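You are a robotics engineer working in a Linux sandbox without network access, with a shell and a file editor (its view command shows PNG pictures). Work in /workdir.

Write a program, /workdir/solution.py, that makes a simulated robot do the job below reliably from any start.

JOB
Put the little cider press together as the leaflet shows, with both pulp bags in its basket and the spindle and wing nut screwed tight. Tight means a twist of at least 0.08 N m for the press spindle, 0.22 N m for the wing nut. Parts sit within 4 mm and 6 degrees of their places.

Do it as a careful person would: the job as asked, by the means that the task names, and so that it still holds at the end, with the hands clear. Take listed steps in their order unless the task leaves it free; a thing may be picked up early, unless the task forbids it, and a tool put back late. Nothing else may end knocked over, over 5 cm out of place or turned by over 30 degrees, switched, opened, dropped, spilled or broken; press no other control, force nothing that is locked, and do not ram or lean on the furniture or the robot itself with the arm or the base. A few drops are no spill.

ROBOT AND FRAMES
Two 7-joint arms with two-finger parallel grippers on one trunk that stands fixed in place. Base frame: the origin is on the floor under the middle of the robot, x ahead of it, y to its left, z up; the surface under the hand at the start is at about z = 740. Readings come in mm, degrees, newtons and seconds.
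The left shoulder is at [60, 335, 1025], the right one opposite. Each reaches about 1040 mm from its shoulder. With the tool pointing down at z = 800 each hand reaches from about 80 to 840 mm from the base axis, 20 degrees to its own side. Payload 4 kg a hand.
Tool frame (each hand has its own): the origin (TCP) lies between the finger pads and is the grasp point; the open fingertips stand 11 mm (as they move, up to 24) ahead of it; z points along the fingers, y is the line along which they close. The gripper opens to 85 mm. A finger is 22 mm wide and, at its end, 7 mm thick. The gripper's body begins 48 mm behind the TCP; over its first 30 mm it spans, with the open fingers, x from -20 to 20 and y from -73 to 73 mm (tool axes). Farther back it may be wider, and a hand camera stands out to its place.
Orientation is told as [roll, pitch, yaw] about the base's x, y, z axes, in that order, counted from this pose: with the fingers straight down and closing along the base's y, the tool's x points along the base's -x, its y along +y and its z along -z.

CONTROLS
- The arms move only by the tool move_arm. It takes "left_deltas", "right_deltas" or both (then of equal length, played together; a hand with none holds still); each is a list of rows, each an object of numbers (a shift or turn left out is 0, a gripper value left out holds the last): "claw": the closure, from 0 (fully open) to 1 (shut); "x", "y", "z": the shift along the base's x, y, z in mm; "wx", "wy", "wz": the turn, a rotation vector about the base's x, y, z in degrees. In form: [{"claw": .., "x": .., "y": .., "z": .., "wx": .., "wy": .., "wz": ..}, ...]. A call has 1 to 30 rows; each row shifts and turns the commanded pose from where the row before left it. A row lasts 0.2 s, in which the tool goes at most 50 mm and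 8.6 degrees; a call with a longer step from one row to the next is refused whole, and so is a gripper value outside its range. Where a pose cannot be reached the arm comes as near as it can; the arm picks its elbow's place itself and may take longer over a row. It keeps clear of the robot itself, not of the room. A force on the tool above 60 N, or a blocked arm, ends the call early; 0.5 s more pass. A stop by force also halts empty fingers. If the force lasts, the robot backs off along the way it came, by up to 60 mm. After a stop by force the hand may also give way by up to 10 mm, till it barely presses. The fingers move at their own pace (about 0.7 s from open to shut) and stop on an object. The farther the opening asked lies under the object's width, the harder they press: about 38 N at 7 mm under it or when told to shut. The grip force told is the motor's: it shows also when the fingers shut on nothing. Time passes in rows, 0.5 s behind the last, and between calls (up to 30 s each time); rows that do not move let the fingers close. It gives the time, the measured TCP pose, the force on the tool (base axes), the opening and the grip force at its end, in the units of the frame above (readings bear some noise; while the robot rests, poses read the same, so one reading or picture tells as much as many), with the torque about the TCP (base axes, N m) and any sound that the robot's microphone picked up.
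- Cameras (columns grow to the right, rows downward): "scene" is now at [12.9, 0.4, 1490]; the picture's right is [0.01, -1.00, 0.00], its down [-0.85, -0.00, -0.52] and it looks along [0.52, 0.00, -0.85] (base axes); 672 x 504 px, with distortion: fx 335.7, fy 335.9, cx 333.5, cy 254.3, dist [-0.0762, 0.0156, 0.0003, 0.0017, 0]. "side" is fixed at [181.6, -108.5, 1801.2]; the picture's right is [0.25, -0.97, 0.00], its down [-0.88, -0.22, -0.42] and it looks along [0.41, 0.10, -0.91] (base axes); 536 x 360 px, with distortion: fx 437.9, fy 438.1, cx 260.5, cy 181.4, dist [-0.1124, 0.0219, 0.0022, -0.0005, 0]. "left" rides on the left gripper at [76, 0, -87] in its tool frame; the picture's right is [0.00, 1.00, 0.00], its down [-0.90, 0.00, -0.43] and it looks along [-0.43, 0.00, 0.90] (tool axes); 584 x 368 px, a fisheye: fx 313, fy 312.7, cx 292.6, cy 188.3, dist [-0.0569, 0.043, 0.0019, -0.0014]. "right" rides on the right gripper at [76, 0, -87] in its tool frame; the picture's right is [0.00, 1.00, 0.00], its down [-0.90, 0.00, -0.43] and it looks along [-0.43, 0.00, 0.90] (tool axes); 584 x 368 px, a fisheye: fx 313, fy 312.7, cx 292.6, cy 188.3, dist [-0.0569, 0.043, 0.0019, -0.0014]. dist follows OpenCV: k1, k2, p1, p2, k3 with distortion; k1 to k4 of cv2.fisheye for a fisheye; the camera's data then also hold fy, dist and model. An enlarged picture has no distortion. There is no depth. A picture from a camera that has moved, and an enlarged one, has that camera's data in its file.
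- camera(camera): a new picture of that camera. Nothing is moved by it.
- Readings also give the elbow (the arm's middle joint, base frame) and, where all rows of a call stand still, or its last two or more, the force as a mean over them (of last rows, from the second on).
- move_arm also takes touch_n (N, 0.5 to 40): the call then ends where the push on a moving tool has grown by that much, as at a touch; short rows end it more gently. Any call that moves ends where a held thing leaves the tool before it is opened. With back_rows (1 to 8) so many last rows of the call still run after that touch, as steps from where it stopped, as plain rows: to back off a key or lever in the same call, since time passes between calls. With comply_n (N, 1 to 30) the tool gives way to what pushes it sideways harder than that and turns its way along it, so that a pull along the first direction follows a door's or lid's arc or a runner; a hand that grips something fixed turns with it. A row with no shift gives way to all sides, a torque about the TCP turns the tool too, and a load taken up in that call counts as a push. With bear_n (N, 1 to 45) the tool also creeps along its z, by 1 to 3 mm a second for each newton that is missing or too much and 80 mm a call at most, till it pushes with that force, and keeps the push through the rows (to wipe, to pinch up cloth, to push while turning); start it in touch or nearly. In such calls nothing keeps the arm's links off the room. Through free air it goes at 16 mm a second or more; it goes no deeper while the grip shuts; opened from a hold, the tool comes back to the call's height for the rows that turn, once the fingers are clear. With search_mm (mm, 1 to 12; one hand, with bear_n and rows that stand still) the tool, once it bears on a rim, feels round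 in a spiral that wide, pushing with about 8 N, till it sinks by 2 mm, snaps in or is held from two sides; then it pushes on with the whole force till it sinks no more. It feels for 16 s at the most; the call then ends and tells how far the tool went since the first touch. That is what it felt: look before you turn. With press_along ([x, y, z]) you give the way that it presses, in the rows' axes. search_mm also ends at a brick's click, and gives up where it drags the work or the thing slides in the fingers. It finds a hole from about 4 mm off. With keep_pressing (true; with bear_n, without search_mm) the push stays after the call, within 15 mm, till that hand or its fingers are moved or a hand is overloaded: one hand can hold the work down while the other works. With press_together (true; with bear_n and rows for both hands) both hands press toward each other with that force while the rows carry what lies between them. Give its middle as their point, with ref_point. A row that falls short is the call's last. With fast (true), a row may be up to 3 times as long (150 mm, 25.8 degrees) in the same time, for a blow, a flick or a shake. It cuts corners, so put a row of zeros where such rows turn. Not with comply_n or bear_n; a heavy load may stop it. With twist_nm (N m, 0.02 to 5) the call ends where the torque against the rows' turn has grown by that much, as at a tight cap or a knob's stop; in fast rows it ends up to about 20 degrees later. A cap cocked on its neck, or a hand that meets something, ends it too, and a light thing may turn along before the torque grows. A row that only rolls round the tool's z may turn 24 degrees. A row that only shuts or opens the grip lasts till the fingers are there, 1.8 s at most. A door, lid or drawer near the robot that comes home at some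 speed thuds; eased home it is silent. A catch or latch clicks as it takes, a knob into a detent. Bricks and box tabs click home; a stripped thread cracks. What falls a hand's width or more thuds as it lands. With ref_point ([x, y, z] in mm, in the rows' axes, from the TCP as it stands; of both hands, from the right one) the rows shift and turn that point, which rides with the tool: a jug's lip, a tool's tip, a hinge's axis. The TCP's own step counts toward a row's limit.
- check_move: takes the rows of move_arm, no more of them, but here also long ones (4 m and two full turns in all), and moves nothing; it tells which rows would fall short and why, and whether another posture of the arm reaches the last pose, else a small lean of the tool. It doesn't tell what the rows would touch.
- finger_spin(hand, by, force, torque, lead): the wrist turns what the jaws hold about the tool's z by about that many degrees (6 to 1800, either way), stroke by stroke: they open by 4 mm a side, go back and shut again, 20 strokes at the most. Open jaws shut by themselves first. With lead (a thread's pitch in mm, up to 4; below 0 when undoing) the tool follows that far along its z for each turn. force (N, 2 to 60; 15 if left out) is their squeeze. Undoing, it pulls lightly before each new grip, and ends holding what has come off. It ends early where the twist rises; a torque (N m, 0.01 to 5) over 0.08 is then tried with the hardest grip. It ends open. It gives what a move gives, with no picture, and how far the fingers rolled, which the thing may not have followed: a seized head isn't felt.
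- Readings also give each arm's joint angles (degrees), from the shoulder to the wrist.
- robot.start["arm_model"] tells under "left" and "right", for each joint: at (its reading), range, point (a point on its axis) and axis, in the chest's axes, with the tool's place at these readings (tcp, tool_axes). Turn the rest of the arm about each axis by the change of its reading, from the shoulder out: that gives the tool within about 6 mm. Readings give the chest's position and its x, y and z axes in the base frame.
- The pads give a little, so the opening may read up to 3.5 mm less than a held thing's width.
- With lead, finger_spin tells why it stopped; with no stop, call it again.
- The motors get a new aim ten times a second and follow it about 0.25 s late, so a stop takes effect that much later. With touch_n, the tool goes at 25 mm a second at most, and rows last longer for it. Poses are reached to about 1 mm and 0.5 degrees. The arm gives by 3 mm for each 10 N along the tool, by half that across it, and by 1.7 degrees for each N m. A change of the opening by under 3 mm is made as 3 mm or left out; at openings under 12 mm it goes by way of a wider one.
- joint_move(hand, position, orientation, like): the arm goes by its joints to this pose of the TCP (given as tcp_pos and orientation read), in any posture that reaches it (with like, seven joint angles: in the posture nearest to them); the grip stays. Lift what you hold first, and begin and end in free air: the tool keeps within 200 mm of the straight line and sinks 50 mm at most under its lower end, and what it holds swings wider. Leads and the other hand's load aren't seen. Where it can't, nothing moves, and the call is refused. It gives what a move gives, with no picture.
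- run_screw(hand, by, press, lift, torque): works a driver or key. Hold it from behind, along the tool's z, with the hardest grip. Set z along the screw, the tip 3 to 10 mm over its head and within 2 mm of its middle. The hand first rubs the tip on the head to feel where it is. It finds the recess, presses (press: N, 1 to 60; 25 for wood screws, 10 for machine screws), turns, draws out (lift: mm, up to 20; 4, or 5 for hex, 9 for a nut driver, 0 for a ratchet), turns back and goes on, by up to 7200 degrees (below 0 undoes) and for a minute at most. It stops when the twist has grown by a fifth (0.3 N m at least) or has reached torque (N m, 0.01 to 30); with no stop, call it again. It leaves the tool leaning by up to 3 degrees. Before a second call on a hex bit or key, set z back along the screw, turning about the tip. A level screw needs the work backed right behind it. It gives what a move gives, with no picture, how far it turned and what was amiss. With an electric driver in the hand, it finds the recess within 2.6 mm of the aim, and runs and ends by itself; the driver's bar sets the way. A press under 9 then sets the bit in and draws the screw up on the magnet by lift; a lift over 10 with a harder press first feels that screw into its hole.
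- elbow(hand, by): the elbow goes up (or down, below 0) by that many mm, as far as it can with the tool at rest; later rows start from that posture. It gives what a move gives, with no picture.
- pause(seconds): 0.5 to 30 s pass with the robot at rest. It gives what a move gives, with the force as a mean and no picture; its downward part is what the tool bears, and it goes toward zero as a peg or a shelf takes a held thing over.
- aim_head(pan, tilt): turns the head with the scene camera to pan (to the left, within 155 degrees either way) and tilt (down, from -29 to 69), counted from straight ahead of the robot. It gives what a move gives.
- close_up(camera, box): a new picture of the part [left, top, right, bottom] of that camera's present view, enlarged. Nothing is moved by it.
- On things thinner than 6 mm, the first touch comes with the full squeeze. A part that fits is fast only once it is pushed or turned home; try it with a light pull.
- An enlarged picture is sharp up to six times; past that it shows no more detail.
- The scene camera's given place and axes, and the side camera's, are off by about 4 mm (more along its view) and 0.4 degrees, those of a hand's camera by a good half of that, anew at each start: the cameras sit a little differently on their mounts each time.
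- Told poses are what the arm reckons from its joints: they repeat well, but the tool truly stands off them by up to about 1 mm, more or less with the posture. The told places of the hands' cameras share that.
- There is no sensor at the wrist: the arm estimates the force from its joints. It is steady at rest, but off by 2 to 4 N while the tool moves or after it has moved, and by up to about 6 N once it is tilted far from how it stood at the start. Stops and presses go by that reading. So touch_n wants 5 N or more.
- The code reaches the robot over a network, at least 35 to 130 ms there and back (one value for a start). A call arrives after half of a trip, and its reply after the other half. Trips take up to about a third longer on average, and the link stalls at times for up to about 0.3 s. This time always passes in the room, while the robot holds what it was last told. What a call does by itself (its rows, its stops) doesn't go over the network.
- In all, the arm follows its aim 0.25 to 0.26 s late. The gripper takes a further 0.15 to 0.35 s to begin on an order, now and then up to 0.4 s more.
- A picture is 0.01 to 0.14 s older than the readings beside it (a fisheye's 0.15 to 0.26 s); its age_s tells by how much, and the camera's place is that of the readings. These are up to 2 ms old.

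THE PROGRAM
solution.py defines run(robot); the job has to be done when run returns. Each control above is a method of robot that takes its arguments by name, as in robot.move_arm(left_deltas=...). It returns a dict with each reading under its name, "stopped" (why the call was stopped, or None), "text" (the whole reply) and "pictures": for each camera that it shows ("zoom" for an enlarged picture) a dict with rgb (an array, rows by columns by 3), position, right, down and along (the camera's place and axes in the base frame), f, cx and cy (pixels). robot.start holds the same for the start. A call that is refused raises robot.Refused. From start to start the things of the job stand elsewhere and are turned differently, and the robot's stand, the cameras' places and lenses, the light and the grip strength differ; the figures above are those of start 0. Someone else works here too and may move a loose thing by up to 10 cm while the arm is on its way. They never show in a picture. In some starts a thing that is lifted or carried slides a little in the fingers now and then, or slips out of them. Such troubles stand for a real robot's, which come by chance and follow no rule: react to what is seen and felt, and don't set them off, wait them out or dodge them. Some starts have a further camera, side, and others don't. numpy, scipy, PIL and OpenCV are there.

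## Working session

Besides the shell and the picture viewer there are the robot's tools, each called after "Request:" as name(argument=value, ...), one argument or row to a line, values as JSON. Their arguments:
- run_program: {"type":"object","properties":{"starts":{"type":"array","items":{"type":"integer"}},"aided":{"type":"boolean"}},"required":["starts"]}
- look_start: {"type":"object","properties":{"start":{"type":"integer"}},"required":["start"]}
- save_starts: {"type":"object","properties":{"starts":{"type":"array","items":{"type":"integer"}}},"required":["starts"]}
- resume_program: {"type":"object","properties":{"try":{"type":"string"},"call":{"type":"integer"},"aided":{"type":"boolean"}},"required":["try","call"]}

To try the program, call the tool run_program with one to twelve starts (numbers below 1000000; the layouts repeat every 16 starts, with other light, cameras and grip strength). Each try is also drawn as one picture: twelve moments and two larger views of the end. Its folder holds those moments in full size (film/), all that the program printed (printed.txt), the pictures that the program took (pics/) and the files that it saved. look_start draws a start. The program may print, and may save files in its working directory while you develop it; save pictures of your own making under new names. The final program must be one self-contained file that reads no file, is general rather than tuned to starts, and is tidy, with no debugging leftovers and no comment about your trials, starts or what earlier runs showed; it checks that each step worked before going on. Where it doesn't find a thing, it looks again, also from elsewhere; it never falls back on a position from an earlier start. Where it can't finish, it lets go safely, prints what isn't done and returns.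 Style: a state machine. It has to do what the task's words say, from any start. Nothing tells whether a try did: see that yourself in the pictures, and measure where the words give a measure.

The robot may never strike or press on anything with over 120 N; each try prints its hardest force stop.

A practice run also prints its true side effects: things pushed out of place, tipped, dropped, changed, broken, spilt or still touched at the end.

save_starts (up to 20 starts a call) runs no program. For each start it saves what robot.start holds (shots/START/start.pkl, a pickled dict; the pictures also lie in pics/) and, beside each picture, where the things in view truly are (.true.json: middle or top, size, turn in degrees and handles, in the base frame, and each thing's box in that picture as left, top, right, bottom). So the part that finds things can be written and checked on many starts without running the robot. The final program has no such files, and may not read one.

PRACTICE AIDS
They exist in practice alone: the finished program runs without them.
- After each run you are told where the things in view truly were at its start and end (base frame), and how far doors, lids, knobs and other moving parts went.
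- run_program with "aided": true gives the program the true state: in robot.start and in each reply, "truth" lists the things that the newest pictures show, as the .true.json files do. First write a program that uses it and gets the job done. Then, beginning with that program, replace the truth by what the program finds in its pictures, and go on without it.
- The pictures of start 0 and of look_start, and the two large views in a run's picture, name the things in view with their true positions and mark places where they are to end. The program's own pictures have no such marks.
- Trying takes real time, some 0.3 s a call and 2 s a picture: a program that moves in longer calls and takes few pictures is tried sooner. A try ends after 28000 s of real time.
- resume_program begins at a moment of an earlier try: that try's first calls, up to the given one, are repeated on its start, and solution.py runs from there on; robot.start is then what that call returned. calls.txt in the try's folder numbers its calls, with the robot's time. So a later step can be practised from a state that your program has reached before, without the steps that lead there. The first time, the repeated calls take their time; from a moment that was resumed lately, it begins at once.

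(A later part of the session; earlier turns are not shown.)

View /tmp/m0.png

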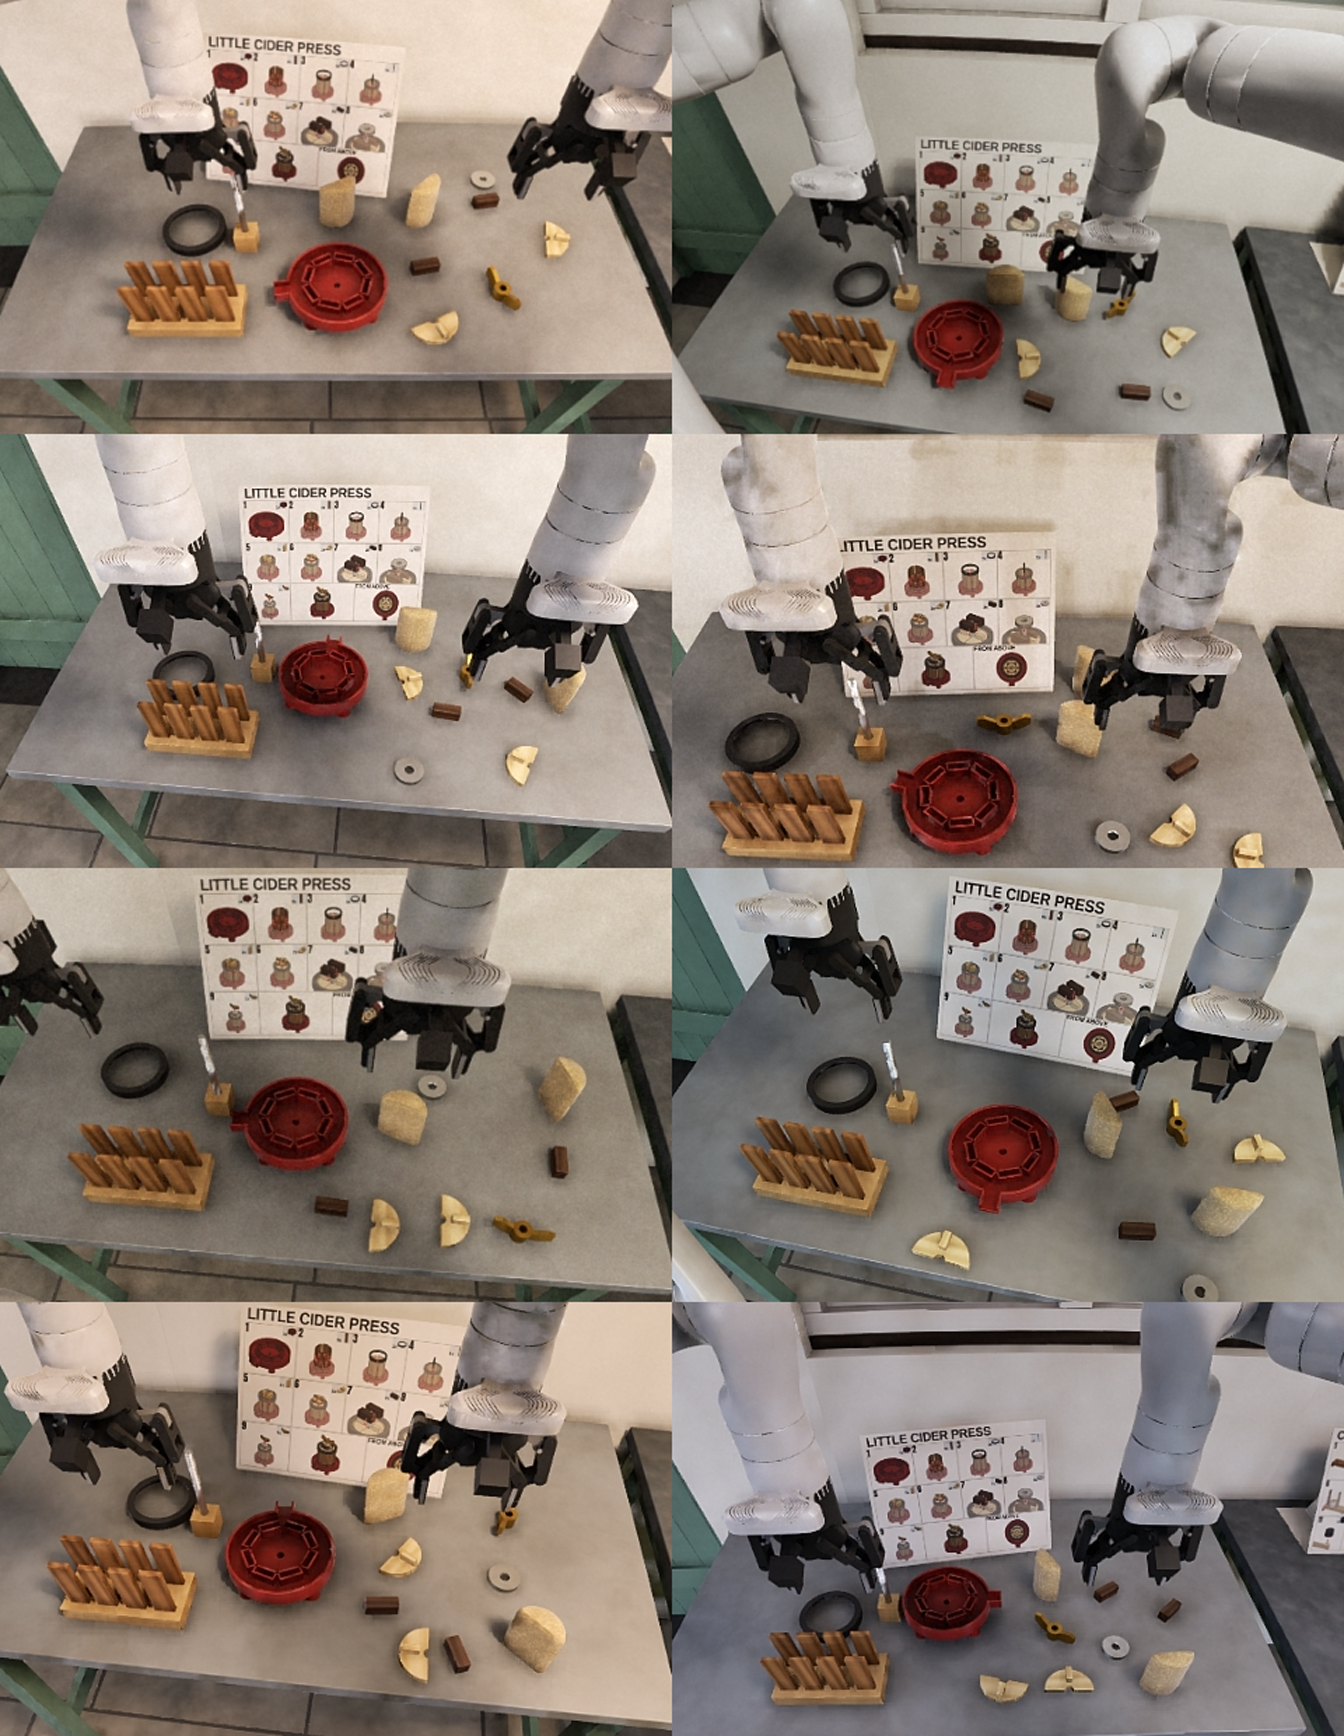

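View /tmp/m1.png

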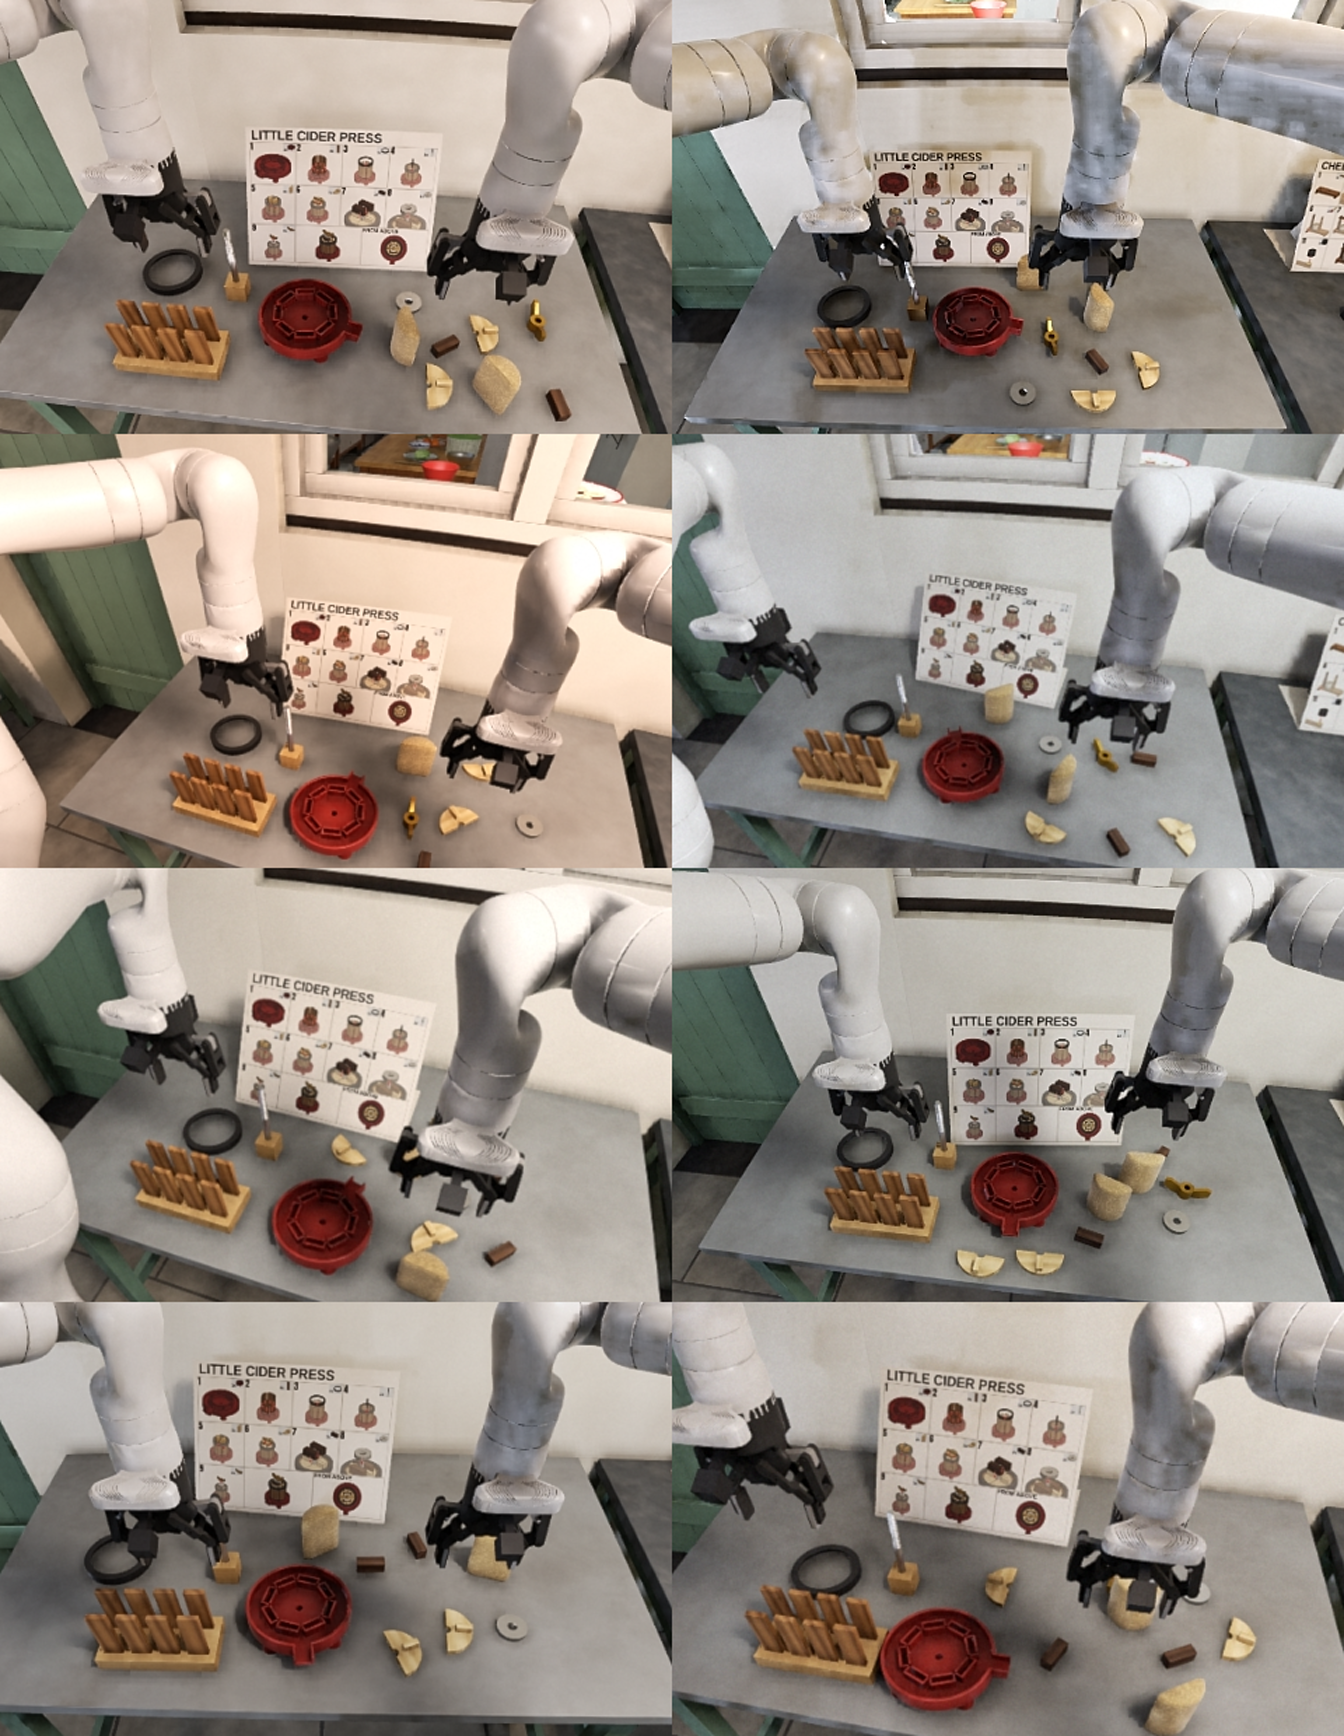

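```bash
cd /workdir; cat > solution.py <<'E'
import numpy as np, cv2, pickle
def save(name, r, key):
    p=r['pictures'][key]
    cv2.imwrite(name+'.png', p['rgb'][:,:,::-1])
    pickle.dump(p, open(name+'.pkl','wb'))
def run(robot):
    print([m for m in dir(robot) if not m.startswith('_')])
    print(robot.start.get('truth'))
    r=robot.close_up(camera='scene', box=[270,105,420,217])
    print(r['text']); print({k:v for k,v in r['pictures']['zoom'].items() if k!='rgb'}, r['pictures']['zoom']['rgb'].shape)
    save('leaf',r,'zoom')
    for i,b in enumerate([[272,118,345,172],[343,118,416,172],[272,160,345,214],[343,160,416,214]]):
        r=robot.close_up(camera='scene', box=b)
        save('leaf%d'%i,r,'zoom')
    r=robot.move_arm(right_deltas=[{'z':20}])
    print(r['text']); print(r.keys(), r['pictures'].keys())
    r=robot.check_move(right_deltas=[{'x':200,'z':-100},{'wz':170},{'wz':-340}])
    print(r)
    r=robot.pause(seconds=0.5); print(r['text'])
E
```

```text
(no output)
```

Request:
run_program(
  starts=[8],
  aided=true,
)

```text
start 8: the program ran to its end; ended at 2 s after 8 calls; force stops 0; side effects: none; picture: runs/002_start8/film.png
truly, at the start (base frame, mm): cider press pan middle [585.0, 92.0, 767.0], turned -16.0 degrees; oak stave middle [465.0, 435.0, 805.0], turned -90.0 degrees; oak stave middle [465.0, 385.0, 805.0], turned -90.0 degrees; oak stave middle [465.0, 335.0, 805.0], turned -90.0 degrees; oak stave middle [465.0, 285.0, 805.0], turned -90.0 degrees; oak stave middle [520.0, 435.0, 805.0], turned -90.0 degrees; oak stave middle [520.0, 385.0, 805.0], turned -90.0 degrees; oak stave middle [520.0, 335.0, 805.0], turned -90.0 degrees; oak stave middle [520.0, 285.0, 805.0], turned -90.0 degrees; basket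 hoop middle [712.0, 432.0, 749.0], turned -67.0 degrees; pulp bag middle [547.0, -92.0, 792.0], turned 107.0 degrees; half round board middle [609.0, -274.0, 753.0], turned -80.0 degrees; pressing block middle [564.0, -185.0, 752.0], turned -55.0 degrees; pulp bag middle [463.0, -268.0, 792.0], turned -55.0 degrees; half round board middle [471.0, -170.0, 753.0], turned -90.0 degrees; pressing block middle [450.0, -392.0, 752.0], turned -169.0 degrees
truly, at the end (base frame, mm): cider press pan middle [585.0, 92.0, 767.0], turned -16.0 degrees; oak stave middle [465.0, 435.0, 805.0], turned -90.0 degrees; oak stave middle [465.0, 385.0, 805.0], turned -90.0 degrees; oak stave middle [465.0, 335.0, 805.0], turned -90.0 degrees; oak stave middle [465.0, 285.0, 805.0], turned -90.0 degrees; oak stave middle [520.0, 435.0, 805.0], turned -90.0 degrees; oak stave middle [520.0, 385.0, 805.0], turned -90.0 degrees; oak stave middle [520.0, 335.0, 805.0], turned -90.0 degrees; oak stave middle [520.0, 285.0, 805.0], turned -90.0 degrees; basket hoop middle [712.0, 432.0, 749.0], turned -67.0 degrees; pulp bag middle [547.0, -92.0, 792.0], turned 107.0 degrees; half round board middle [609.0, -274.0, 753.0], turned -80.0 degrees; pressing block middle [564.0, -185.0, 752.0], turned -55.0 degrees; pulp bag middle [463.0, -268.0, 792.0], turned -55.0 degrees; half round board middle [471.0, -170.0, 753.0], turned -90.0 degrees; pressing block middle [450.0, -392.0, 752.0], turned -169.0 degrees
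'centre': [465.0, 285.0, 805.0], 'size': [34.0, 10.0, 118.0], 'yaw': -90.0, 'tilt': 0, 'foot_top_z': [746.0, 864.0]}, {'name': 'oak stave', 'centre': [520.0, 435.0, 805.0], 'size': [34.0, 10.0, 118.0], 'yaw': -90.0, 'tilt': 0, 'foot_top_z': [746.0, 864.0]}, {'name': 'oak stave', 'centre': [520.0, 385.0, 805.0], 'size': [34.0, 10.0, 118.0], 'yaw': -90.0, 'tilt': 0, 'foot_top_z': [746.0, 864.0]}, {'name': 'oak stave', 'centre': [520.0, 335.0, 805.0], 'size': [34.0, 10.0, 118.0], 'yaw': -90.0, 'tilt': 0, 'foot_top_z': [746.0, 864.0]}, {'name': 'oak stave', 'centre': [520.0, 285.0, 805.0], 'size': [34.0, 10.0, 118.0], 'yaw': -90.0, 'tilt': 0, 'foot_top_z': [746.0, 864.0]}, {'name': 'basket hoop', 'centre': [712.0, 432.0, 749.0], 'size': [135.0, 135.0, 19.0], 'yaw': -67.0, 'tilt': 0, 'foot_top_z': [740.0, 759.0]}, {'name': 'pulp bag', 'centre': [547.0, -92.0, 792.0], 'size': [36.0, 84.0, 104.0], 'yaw': 107.0, 'tilt': 0, 'foot_top_z': [740.0, 844.0]}, {'name': 'half round board', 'centre': [609.0, -274.0, 753.0], 'size': [47.0, 94.0, 27.0], 'yaw': -80.0, 'tilt': 0, 'foot_top_z': [740.0, 767.0]}, {'name': 'pressing block', 'centre': [564.0, -185.0, 752.0], 'size': [56.0, 22.0, 24.0], 'yaw': -55.0, 'tilt': 0, 'foot_top_z': [740.0, 764.0]}, {'name': 'pulp bag', 'centre': [463.0, -268.0, 792.0], 'size': [36.0, 84.0, 104.0], 'yaw': -55.0, 'tilt': 0, 'foot_top_z': [740.0, 844.0]}, {'name': 'half round board', 'centre': [471.0, -170.0, 753.0], 'size': [47.0, 94.0, 27.0], 'yaw': -90.0, 'tilt': 0, 'foot_top_z': [740.0, 767.0]}, {'name': 'pressing block', 'centre': [450.0, -392.0, 752.0], 'size': [56.0, 22.0, 24.0], 'yaw': -169.0, 'tilt': 0, 'foot_top_z': [740.0, 764.0]}], 'pictures': {}}
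t: 2.4
left_tcp_pos: [471.4, 270.1, 1064.4]
left_orientation: [0.0, 0.0, 0.0]
left_wrist_force: [-0.4, -0.4, -0.1]
left_mean force: [-0.28, -0.22, 0.04]
left_wrist_torque: [0.05, -0.08, 0.06]
left_opening: 85.2
left_finger_force: 0.1
left_joint angles: [-36.4, 31.1, -74.1, 84.3, 29.8, 86.8, 143.0]
left_elbow: [225.2, 464.0, 1388.0]
right_tcp_pos: [433.6, -153.4, 1078.3]
right_orientation: [0.0, -0.1, 0.0]
right_wrist_force: [-1.4, 1.4, 1.3]
right_mean force: [-1.36, 1.43, 1.26]
right_wrist_torque: [-0.2, -0.09, -0.18]
right_opening: 85.2
right_finger_force: 0.0
right_joint angles: [-5.8, 18.9, -43.6, 83.2, 13.0, 83.0, 142.1]
right_elbow: [191.0, -349.9, 1424.1]
chest position: [-0.1, 0.0, 1024.8]
chest axes: [[1.0, 0.0, 0.0], [0.0, 1.0, 0.0], [0.0, 0.0, 1.0]]
head pan, tilt: [5.9, 52.3]
```

```bash
cd /workdir; ls runs runs/002_start8 runs/002_start8/*/; cut -c1-600 runs/002_start8/printed.txt | head -40; cat runs/002_start8/calls.txt
```

```text
runs:
002_start8

runs/002_start8:
calls.txt
film
film.png
leaf.pkl
leaf.png
leaf0.pkl
leaf0.png
leaf1.pkl
leaf1.png
leaf2.pkl
leaf2.png
leaf3.pkl
leaf3.png
pics
printed.txt
solution.py

runs/002_start8/film/:
00_0s.png
01_0s.png
02_0s.png
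03_0s.png
04_0s.png
05_0s.png
06_2s.png
07_2s.png
08_2s.png
09_2s.png
10_2s.png
11_2s.png

runs/002_start8/pics/:
000_left.json
000_left.png
000_right.json
000_right.png
000_scene.json
000_scene.png
000_side.json
000_side.png
001_zoom.json
001_zoom.png
002_zoom.json
002_zoom.png
003_zoom.json
003_zoom.png
004_zoom.json
004_zoom.png
005_zoom.json
005_zoom.png
['Refused', 'start']
[{'name': 'cider press pan', 'centre': [585.0, 92.0, 767.0], 'size': [188.0, 212.0, 54.0], 'yaw': -16.0, 'tilt': 0, 'foot_top_z': [740.0, 794.0]}, {'name': 'oak stave', 'centre': [465.0, 435.0, 805.0], 'size': [34.0, 10.0, 118.0], 'yaw': -90.0, 'tilt': 0, 'foot_top_z': [746.0, 864.0]}, {'name': 'oak stave', 'centre': [465.0, 385.0, 805.0], 'size': [34.0, 10.0, 118.0], 'yaw': -90.0, 'tilt': 0, 'foot_top_z': [746.0, 864.0]}, {'name': 'oak stave', 'centre': [465.0, 335.0, 805.0], 'size': [34.0, 10.0, 118.0], 'yaw': -90.0, 'tilt': 0, 'foot_top_z': [746.0, 864.0]}, {'name': 'oak stave', 'centre': [
4.39 times; it has an f, cx and cy of its own
{'position': array([  19.2,    7.8, 1497.8]), 'right': array([ 0.1029, -0.9947,  0.    ]), 'down': array([-0.7875, -0.0815, -0.611 ]), 'along': array([ 0.6077,  0.0629, -0.7917]), 'f': 1412.2, 'cx': 285.1, 'cy': 668.7, 'age_s': 0.052} (506, 672, 3)
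t: 1.2
left_tcp_pos: [471.5, 270.1, 1064.3]
left_orientation: [0.0, 0.0, 0.0]
left_wrist_force: [-0.3, -0.1, 0.1]
left_wrist_torque: [0.02, -0.06, 0.06]
left_opening: 85.2
left_finger_force: 0.0
left_joint angles: [-36.4, 31.1, -74.1, 84.3, 29.8, 86.8, 143.0]
left_elbow: [225.2, 464.0, 1388.0]
right_tcp_pos: [433.6, -153.4, 1078.8]
right_orientation: [0.1, -0.2, 0.0]
right_wrist_force: [-1.3, 1.4, 1.2]
right_wrist_torque: [-0.2, -0.08, -0.19]
right_opening: 85.2
right_finger_force: 0.1
right_joint angles: [-5.8, 18.8, -43.6, 83.2, 13.0, 83.0, 142.2]
right_elbow: [190.0, -350.0, 1424.9]
right joints allow a turn about the tool's z of: [330.0, -80.0]
chest position: [-0.1, 0.0, 1024.8]
chest axes: [[1.0, 0.0, 0.0], [0.0, 1.0, 0.0], [0.0, 0.0, 1.0]]
head pan, tilt: [5.9, 52.3]
dict_keys(['stopped', 'text', 't', 'left_tcp_pos', 'left_orientation', 'left_wrist_force', 'left_wrist_torque', 'left_opening', 'left_finger_force', 'left_joint angles', 'left_elbow', 'right_tcp_pos', 'right_orientation', 'right_wrist_force', 'right_wrist_torque', 'right_opening', 'right_finger_force', 'right_joint angles', 'right_elbow', "right joints allow a turn about the tool's z of", 'chest position', 'chest axes', 'head pan, tilt', 'truth', 'pictures']) dict_keys([])
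{'stopped': None, 'text': 'right hand would fall short: row 2, 3 (row 2: joint 6, 7 at its end (1 is at the shoulder); short by 1.0 mm and 122.0 degrees; another posture of the arm reaches the last pose)', 'right hand would fall short': 'row 2, 3 (row 2: joint 6, 7 at its end (1 is at the shoulder); short by 1.0 mm and 122.0 degrees; another posture of the arm reaches the last pose)', 'truth': [{'name': 'cider press pan', 'centre': [585.0, 92.0, 767.0], 'size': [188.0, 212.0, 54.0], 'yaw': -16.0, 'tilt': 0, 'foot_top_z': [740.0, 794.0]}, {'name': 'oak stave', 'centre': [465.0, 435.0, 805.0], '
t: 2.4
left_tcp_pos: [471.4, 270.1, 1064.4]
left_orientation: [0.0, 0.0, 0.0]
left_wrist_force: [-0.4, -0.4, -0.1]
left_mean force: [-0.28, -0.22, 0.04]
left_wrist_torque: [0.05, -0.08, 0.06]
left_opening: 85.2
left_finger_force: 0.1
left_joint angles: [-36.4, 31.1, -74.1, 84.3, 29.8, 86.8, 143.0]
left_elbow: [225.2, 464.0, 1388.0]
right_tcp_pos: [433.6, -153.4, 1078.3]
right_orientation: [0.0, -0.1, 0.0]
right_wrist_force: [-1.4, 1.4, 1.3]
1 0.1 s close_up
2 0.2 s close_up
3 0.3 s close_up
4 0.4 s close_up
5 0.5 s close_up
6 1.2 s move_arm
7 1.3 s check_move
8 2.4 s pause
```

```bash
cd /workdir/runs/002_start8; python3 -c "
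import cv2,numpy as np
ims=[cv2.imread(f'leaf{i}.png') for i in range(4)]
print([i.shape for i in ims])
h=min(i.shape[0] for i in ims); w=min(i.shape[1] for i in ims)
ims=[i[:h,:w] for i in ims]
cv2.imwrite('/tmp/leaf.png',np.vstack([np.hstack(ims[:2]),np.hstack(ims[2:])]))
"
```

```text
[(506, 672, 3), (506, 672, 3), (506, 672, 3), (506, 672, 3)]
```

View /tmp/leaf.png

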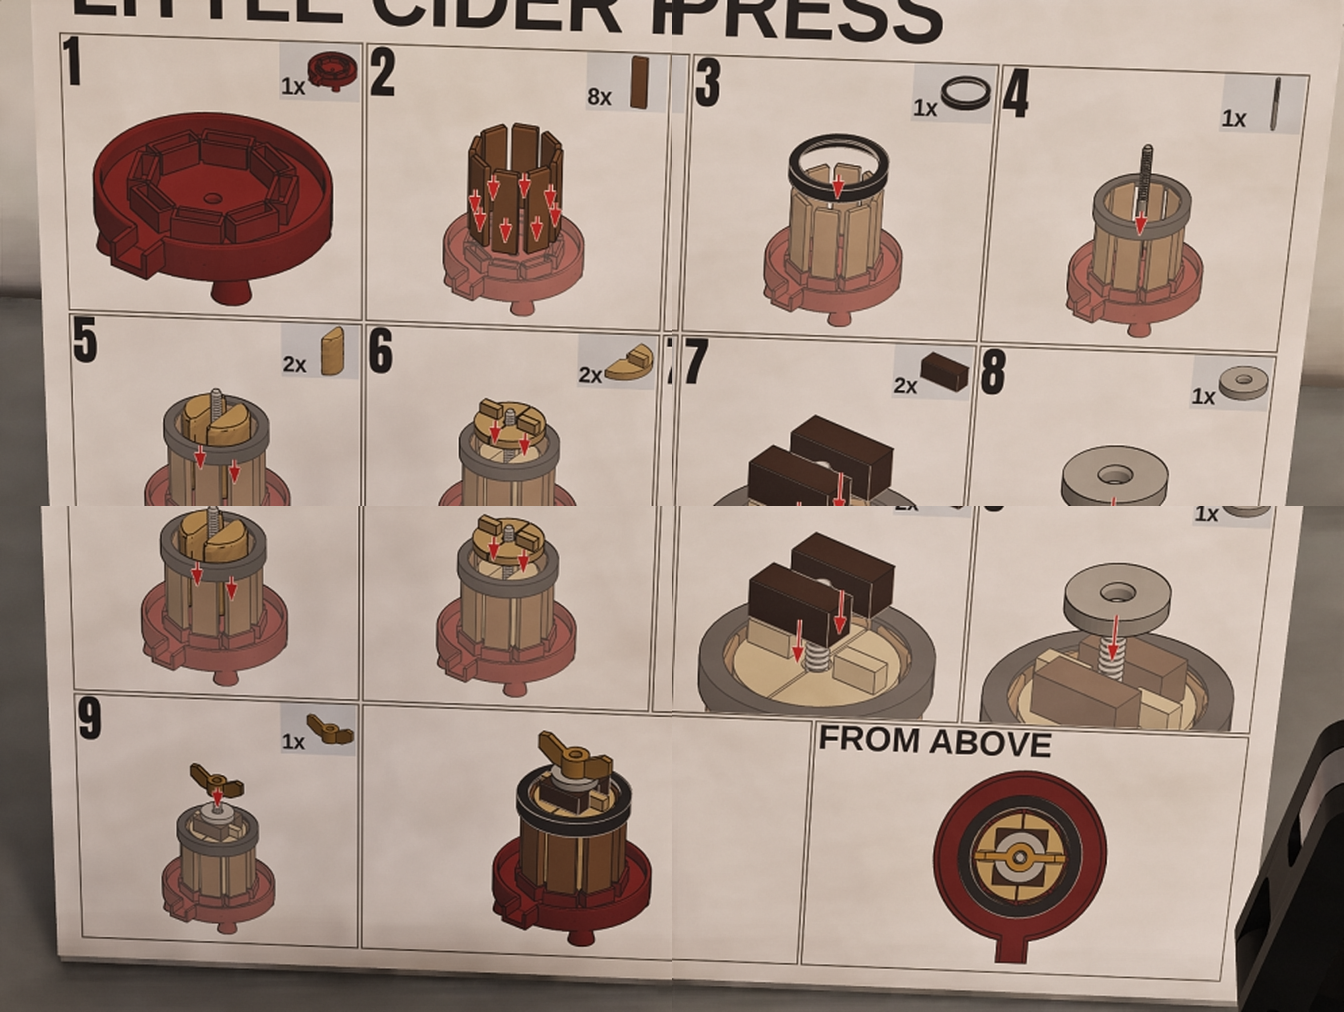

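Request:
look_start(
  start=8,
)

```text
t: 0.0
left_tcp_pos: [471.5, 270.1, 1064.3]
left_orientation: [0.0, 0.0, 0.0]
left_wrist_force: [0.0, 0.0, 0.0]
left_wrist_torque: [0.0, 0.0, 0.0]
left_opening: 85.2
left_finger_force: 0.1
left_joint angles: [-36.4, 31.1, -74.1, 84.3, 29.8, 86.8, 143.0]
left_elbow: [225.2, 464.0, 1388.0]
right_tcp_pos: [433.5, -153.2, 1058.6]
right_orientation: [0.0, -0.1, 0.0]
right_wrist_force: [0.0, 0.0, 0.0]
right_wrist_torque: [0.0, 0.0, 0.0]
right_opening: 85.2
right_finger_force: 0.0
right_joint angles: [-5.8, 19.4, -43.4, 86.3, 13.5, 79.5, 141.6]
right_elbow: [193.8, -351.0, 1423.1]
chest position: [-0.1, 0.0, 1024.8]
chest axes: [[1.0, 0.0, 0.0], [0.0, 1.0, 0.0], [0.0, 0.0, 1.0]]
head pan, tilt: [5.9, 52.3]
pictures: runs/003_start8/pics/000_scene.png, runs/003_start8/pics/000_right.png, runs/003_start8/pics/000_left.png, runs/003_start8/pics/000_side.png
```

View /workdir/runs/002_start8/film.png

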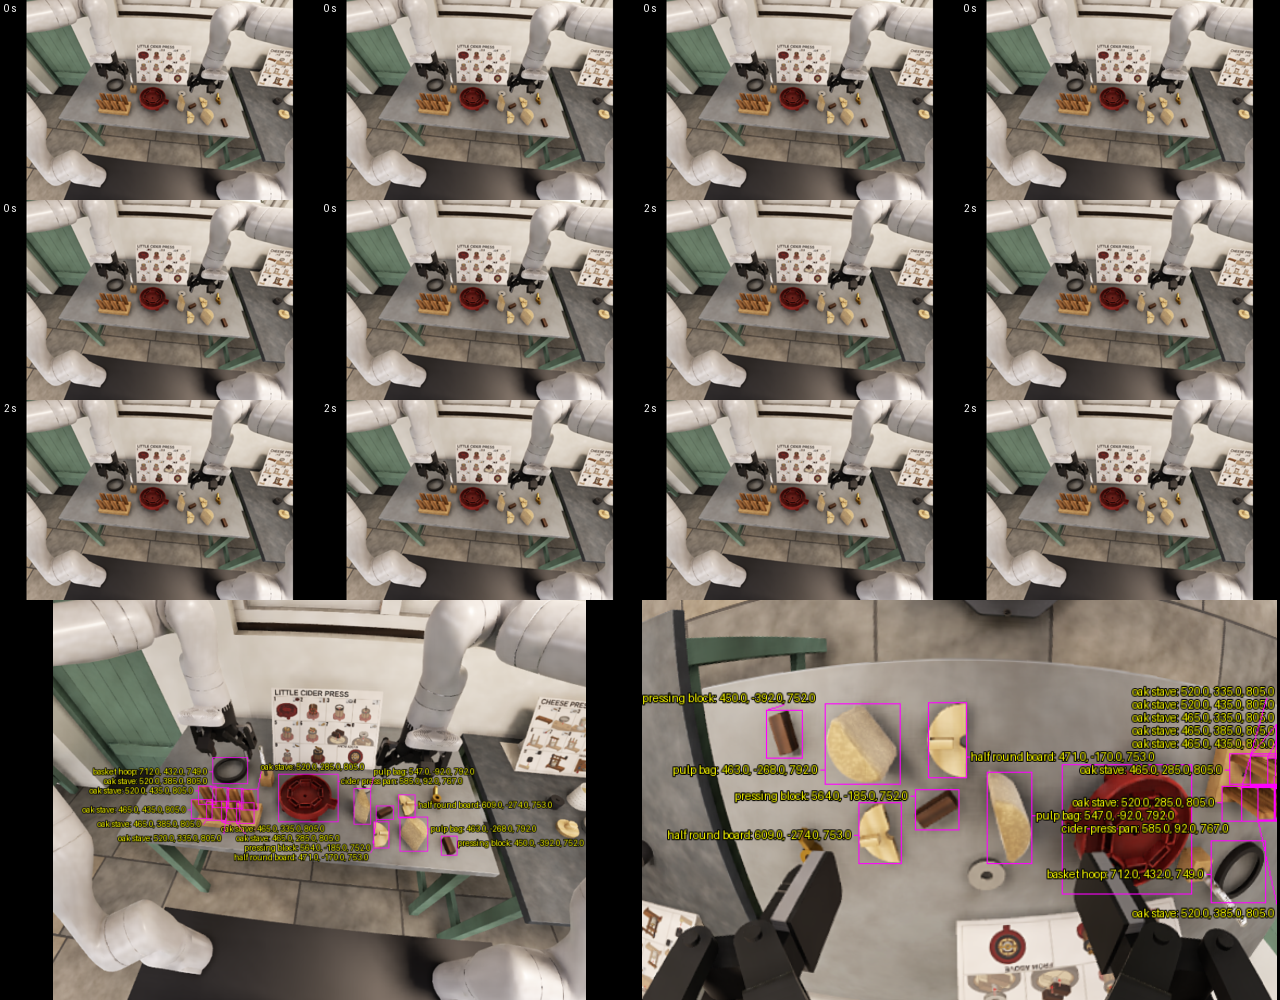

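```bash
mkdir -p /workdir/dev; cd /workdir; cat > dev/base.py <<'E'
import numpy as np, cv2, pickle
from scipy.spatial.transform import Rotation as Rot
R0=np.diag([-1.,1,-1])
def ori(yaw=0,pitch=0,roll=0): return Rot.from_euler('xyz',[roll,pitch,yaw],degrees=True).as_matrix()@R0
def ray(p,uv):
    uv=np.atleast_2d(np.array(uv,float))
    K=np.array([[p['f'],0,p['cx']],[0,p.get('fy',p['f']),p['cy']],[0,0,1]])
    m=p.get('model')
    if m=='fisheye': n=cv2.fisheye.undistortPoints(uv[:,None],K,np.array(p['dist'],float))[:,0]
    elif m: n=cv2.undistortPoints(uv[:,None],K,np.array(p['dist'],float))[:,0]
    else: n=(uv-[p['cx'],p['cy']])/p['f']
    return n[:,:1]*np.array(p['right'])+n[:,1:]*np.array(p['down'])+np.array(p['along'])
def back(p,uv,z):
    d=ray(p,uv); o=np.array(p['position'])
    return o+d*((z-o[2])/d[:,2])[:,None]
def proj(p,X):
    X=np.atleast_2d(np.array(X,float))-np.array(p['position'])
    c=X@np.array([p['right'],p['down'],p['along']]).T
    x,y=c[:,0]/c[:,2],c[:,1]/c[:,2]
    m=p.get('model')
    if m=='fisheye':
        r=np.hypot(x,y)+1e-12; t=np.arctan(r); k=p['dist']
        s=t*(1+k[0]*t**2+k[1]*t**4+k[2]*t**6+k[3]*t**8)/r; x,y=x*s,y*s
    elif m:
        k1,k2,p1,p2,k3=p['dist']; r2=x*x+y*y; s=1+k1*r2+k2*r2**2+k3*r2**3
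        x,y=x*s+2*p1*x*y+p2*(r2+2*x*x),y*s+p1*(r2+2*y*y)+2*p2*x*y
    return np.stack([p['f']*x+p['cx'],p.get('fy',p['f'])*y+p['cy']],1)
class B:
    def __init__(s,robot):
        s.rb=robot; s.r=dict(robot.start); s.lens={h:{k:v for k,v in robot.start['pictures'][h].items() if k!='rgb'} for h in robot.start['pictures']}
    def upd(s,r): s.r.update(r); return r
    def pos(s,h): return np.array(s.r[h+'_tcp_pos'],float)
    def R(s,h):
        o=s.r[h+'_orientation']; return ori(o[2],o[1],o[0])
    def go(s,h,p=None,R=None,claw=None,step=45,rv=None,**kw):
        d=np.zeros(3) if p is None else np.array(p,float)-s.pos(h)
        w=np.zeros(3) if R is None else Rot.from_matrix(R@s.R(h).T).as_rotvec(degrees=True)
        if rv is not None: w=np.array(rv,float)
        n=max(1,int(np.ceil(max(np.linalg.norm(d)/step,np.linalg.norm(w)/8.4))))
        row=dict(zip(['x','y','z','wx','wy','wz'],map(float,np.r_[d,w]/n)))
        if claw is not None: row['claw']=claw
        while n>0:
            r=s.upd(s.rb.move_arm(**{h+'_deltas':[row]*min(n,30)},**kw)); n-=30
            if r['stopped']: print('STOP',r['stopped']); break
        return r
    def shot(s,h,name):
        r=s.rb.camera(camera=h); p=r['pictures'][h]; s.save(name,p,h); return p
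    def save(s,name,p,h):
        p=dict(p)
        if h in('left','right'): p['tcp']=s.pos(h); p['R']=s.R(h)
        cv2.imwrite(name+'.png',p['rgb'][:,:,::-1]); pickle.dump(p,open(name+'.pkl','wb'))
    def view(s,h):
        p=dict(s.lens[h]); R=s.R(h)
        p['position']=s.pos(h)+R@[76,0,-87]; p['right']=R@[0,1,0]; p['down']=R@[-.9025,0,-.4308]; p['along']=R@[-.4308,0,.9025]
        return p
    def zoom(s,h,X,rad,name):
        p=s.view(h) if h in('left','right') else s.lens[h]
        c=proj(p,X)[0]; k=rad*p['f']/np.linalg.norm(np.array(X)-p['position'])
        W,H=(584,368) if h in('left','right') else (672,504)
        box=[max(0,c[0]-k*W/H),max(0,c[1]-k),min(W,c[0]+k*W/H),min(H,c[1]+k)]
        r=s.rb.close_up(camera=h,box=[int(round(b)) for b in box]); p=r['pictures']['zoom']; s.save(name,p,h); return p
    def aim(s,h,X,dist,yaw,elev):
        """camera axis through X at dist, looking down by elev degrees, heading yaw"""
        R=Rot.from_euler('z',yaw,degrees=True).as_matrix()@Rot.from_euler('y',elev-64.48,degrees=True).as_matrix()@R0
        al=R@[-.4308,0,.9025]
        return np.array(X)-al*dist-R@[76,0,-87],R
E
cat > dev/e1.py <<'E'
def run(robot):
    b=B(robot)
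    pan=np.array([585,100,775.])
    b.go('left',[420,400,1080]); 
    # leaflet by right hand
    p,R=b.aim('right',[860,110,850],260,0,35); 
    b.go('right',p+[0,0,30],R); print(b.pos('right'),b.r['right_orientation'])
    b.shot('right','leafR')
    for i,bx in enumerate([[90,20,290,146],[290,20,490,146],[90,120,290,246],[290,120,490,246]]):
        b.save('leafR%d'%i,robot.close_up(camera='right',box=bx)['pictures']['zoom'],'right')
    for i,(yaw,el,d) in enumerate([(0,90,300),(0,64.5,280),(0,40,280)]):
        p,R=b.aim('right',pan,d,yaw,el); b.go('right',p,R); print(b.pos('right'),b.r['right_orientation'])
        b.shot('right','pan%d'%i); b.zoom('right',pan,105,'panz%d'%i); b.zoom('right',pan,60,'panzz%d'%i)
    b.go('right',[480,-100,1000],ori(0))
    for nm,X in [('board',[609,-274,753]),('washer',[680,-105,745]),('nut',[625,-385,750]),('bag',[463,-268,792]),('block',[564,-185,752])]:
        for i,(yaw,el,d) in enumerate([(0,88,300),(0,45,330)]):
            p,R=b.aim('right',X,d,yaw,el); p2=p.copy(); b.go('right',p,R); print(nm,b.pos('right'),b.r['right_orientation'])
            b.zoom('right',X,70 if nm=='bag' else 55,'%s%d'%(nm,i))
    b.go('right',[450,-250,1050],ori(0))
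    for nm,X,rad in [('hoop',[712,432,749],75),('rack',[492,360,800],90),('spindle',[660,262,830],100)]:
        for i,(yaw,el,d) in enumerate([(0,88,330),(0,45,380)]):
            p,R=b.aim('left',X,d,yaw,el); b.go('left',p,R); print(nm,b.pos('left'),b.r['left_orientation'])
            b.zoom('left',X,rad,'%s%d'%(nm,i))
E
cat dev/base.py dev/e1.py > solution.py
python3 -c "
import sys; sys.path.insert(0,'dev')
from base import *
d=pickle.load(open('shots/8/start.pkl','rb')); p=d['pictures']['scene']
for nm,uv,z in [('washer',(407/1.4+100,300/1.4+20),748),('nut',(537/1.4+100,322/1.4+20),755),('spindle',(237/1.4+100,280/1.4+20),780),('leaf',(340/1.4+100,268/1.4+20),742)]: print(nm,back(p,uv,z))
"
```

```text
washer [[ 690.82728508 -100.83532273  748.        ]]
nut [[ 651.72973613 -377.54130262  755.        ]]
spindle [[682.64781443 275.74238711 780.        ]]
leaf [[780.74692278  55.5054741  742.        ]]
```

```bash
cd /workdir; sed -i 's/\[680,-105,745\]/[691,-101,745]/; s/\[625,-385,750\]/[652,-377,750]/; s/\[660,262,830\]/[683,276,830]/; s/\[860,110,850\],260,0,35/[830,55,850],280,0,35/' dev/e1.py; cat dev/base.py dev/e1.py > solution.py
```

```text
(no output)
```

Request:
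run_program(
  starts=[8],
)

```text
start 8: the program ran to its end; ended at 58 s after 53 calls; force stops 0; side effects: none; picture: runs/004_start8/film.png
truly, at the start (base frame, mm): cider press pan middle [585.0, 92.0, 767.0], turned -16.0 degrees; oak stave middle [465.0, 435.0, 805.0], turned -90.0 degrees; oak stave middle [465.0, 385.0, 805.0], turned -90.0 degrees; oak stave middle [465.0, 335.0, 805.0], turned -90.0 degrees; oak stave middle [465.0, 285.0, 805.0], turned -90.0 degrees; oak stave middle [520.0, 435.0, 805.0], turned -90.0 degrees; oak stave middle [520.0, 385.0, 805.0], turned -90.0 degrees; oak stave middle [520.0, 335.0, 805.0], turned -90.0 degrees; oak stave middle [520.0, 285.0, 805.0], turned -90.0 degrees; basket hoop middle [712.0, 432.0, 749.0], turned -67.0 degrees; pulp bag middle [547.0, -92.0, 792.0], turned 107.0 degrees; half round board middle [609.0, -274.0, 753.0], turned -80.0 degrees; pressing block middle [564.0, -185.0, 752.0], turned -55.0 degrees; pulp bag middle [463.0, -268.0, 792.0], turned -55.0 degrees; half round board middle [471.0, -170.0, 753.0], turned -90.0 degrees; pressing block middle [450.0, -392.0, 752.0], turned -169.0 degrees
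truly, at the end (base frame, mm): cider press pan middle [585.0, 92.0, 767.0], turned -16.0 degrees; oak stave middle [465.0, 435.0, 805.0], turned -90.0 degrees; oak stave middle [465.0, 385.0, 805.0], turned -90.0 degrees; oak stave middle [465.0, 335.0, 805.0], turned -90.0 degrees; oak stave middle [465.0, 285.0, 805.0], turned -90.0 degrees; oak stave middle [520.0, 435.0, 805.0], turned -90.0 degrees; oak stave middle [520.0, 385.0, 805.0], turned -90.0 degrees; oak stave middle [520.0, 335.0, 805.0], turned -90.0 degrees; oak stave middle [520.0, 285.0, 805.0], turned -90.0 degrees; basket hoop middle [712.0, 432.0, 749.0], turned -67.0 degrees; pulp bag middle [547.0, -92.0, 792.0], turned 107.0 degrees; half round board middle [609.0, -274.0, 753.0], turned -80.0 degrees; pressing block middle [564.0, -185.0, 752.0], turned -55.0 degrees; pulp bag middle [463.0, -268.0, 792.0], turned -55.0 degrees; half round board middle [471.0, -170.0, 753.0], turned -90.0 degrees; pressing block middle [450.0, -392.0, 752.0], turned -169.0 degrees
[ 710.1   53.7 1003. ] [0.1, -29.5, 0.2]
[677.6  69.5 989.3] [0.2, -11.4, -0.2]
[539.9  99.5 941.2] [-0.1, -0.2, 0.2]
[476.1 100.2 906. ] [-0.1, -24.1, 0.2]
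board [ 634.  -275.4  942.7] [-0.5, 22.7, -1.3]
board [ 476.1 -273.9  929.1] [-0.8, -18.6, 1.2]
washer [ 661.3 -140.5  932.8] [0.1, 14.0, 0.5]
washer [ 557.9 -101.1  922.2] [0.0, -19.6, -0.4]
nut [ 661.1 -342.2  936.9] [0.1, 18.1, 0.0]
nut [ 519.2 -378.3  927.4] [-0.1, -19.7, 0.2]
bag [ 487.6 -267.5  982.1] [-0.2, 23.7, 0.0]
bag [ 330.1 -268.5  968.1] [0.0, -19.5, 0.1]
block [ 588.4 -185.2  943.3] [0.1, 23.8, -0.1]
block [ 431.8 -184.7  927.3] [-0.1, -19.6, -0.1]
hoop [ 628.3  420.3 1005.5] [0.1, 15.6, 0.0]
hoop [543.7 432.3 961.6] [0.0, -19.8, -0.2]
rack [ 515.4  359.2 1019.5] [-0.2, 23.4, -0.1]
rack [ 324.1  360.6 1012.7] [0.2, -19.8, 0.5]
spindle [ 624.4  294.2 1041.1] [0.0, 14.7, -0.1]
spindle [ 514.6  276.2 1042.6] [-0.2, -19.7, 0.0]
```

```bash
cd /workdir; cat > mont.py <<'E'
import sys,cv2,numpy as np
# usage: mont.py out cols scale [r] files...
out,cols,sc=sys.argv[1],int(sys.argv[2]),float(sys.argv[3]); fs=sys.argv[4:]
rot=fs[0]=='r'
if rot: fs=fs[1:]
ims=[cv2.imread(f) for f in fs]
if rot: ims=[i[::-1,::-1].copy() for i in ims]
ims=[cv2.resize(i,None,fx=sc,fy=sc,interpolation=cv2.INTER_AREA if sc<1 else cv2.INTER_CUBIC) for i in ims]
H=max(i.shape[0] for i in ims);W=max(i.shape[1] for i in ims)
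rows=(len(ims)+cols-1)//cols
m=np.zeros((H*rows,W*cols,3),np.uint8)
for k,i in enumerate(ims):
    y,x=H*(k//cols),W*(k%cols); m[y:y+i.shape[0],x:x+i.shape[1]]=i
    cv2.putText(m,fs[k].split('/')[-1][:-4],(x+3,y+12),0,0.42,(0,255,0),1)
cv2.imwrite(out,m); print(m.shape)
E
cd runs/004_start8; python3 ../../mont.py /tmp/a.png 2 1 r leafR1.png leafR0.png leafR3.png leafR2.png; python3 ../../mont.py /tmp/b.png 2 1 r panz0.png panzz0.png panz1.png panzz1.png panz2.png panzz2.png
```

```text
(1168, 1168, 3)
(1752, 1168, 3)
```

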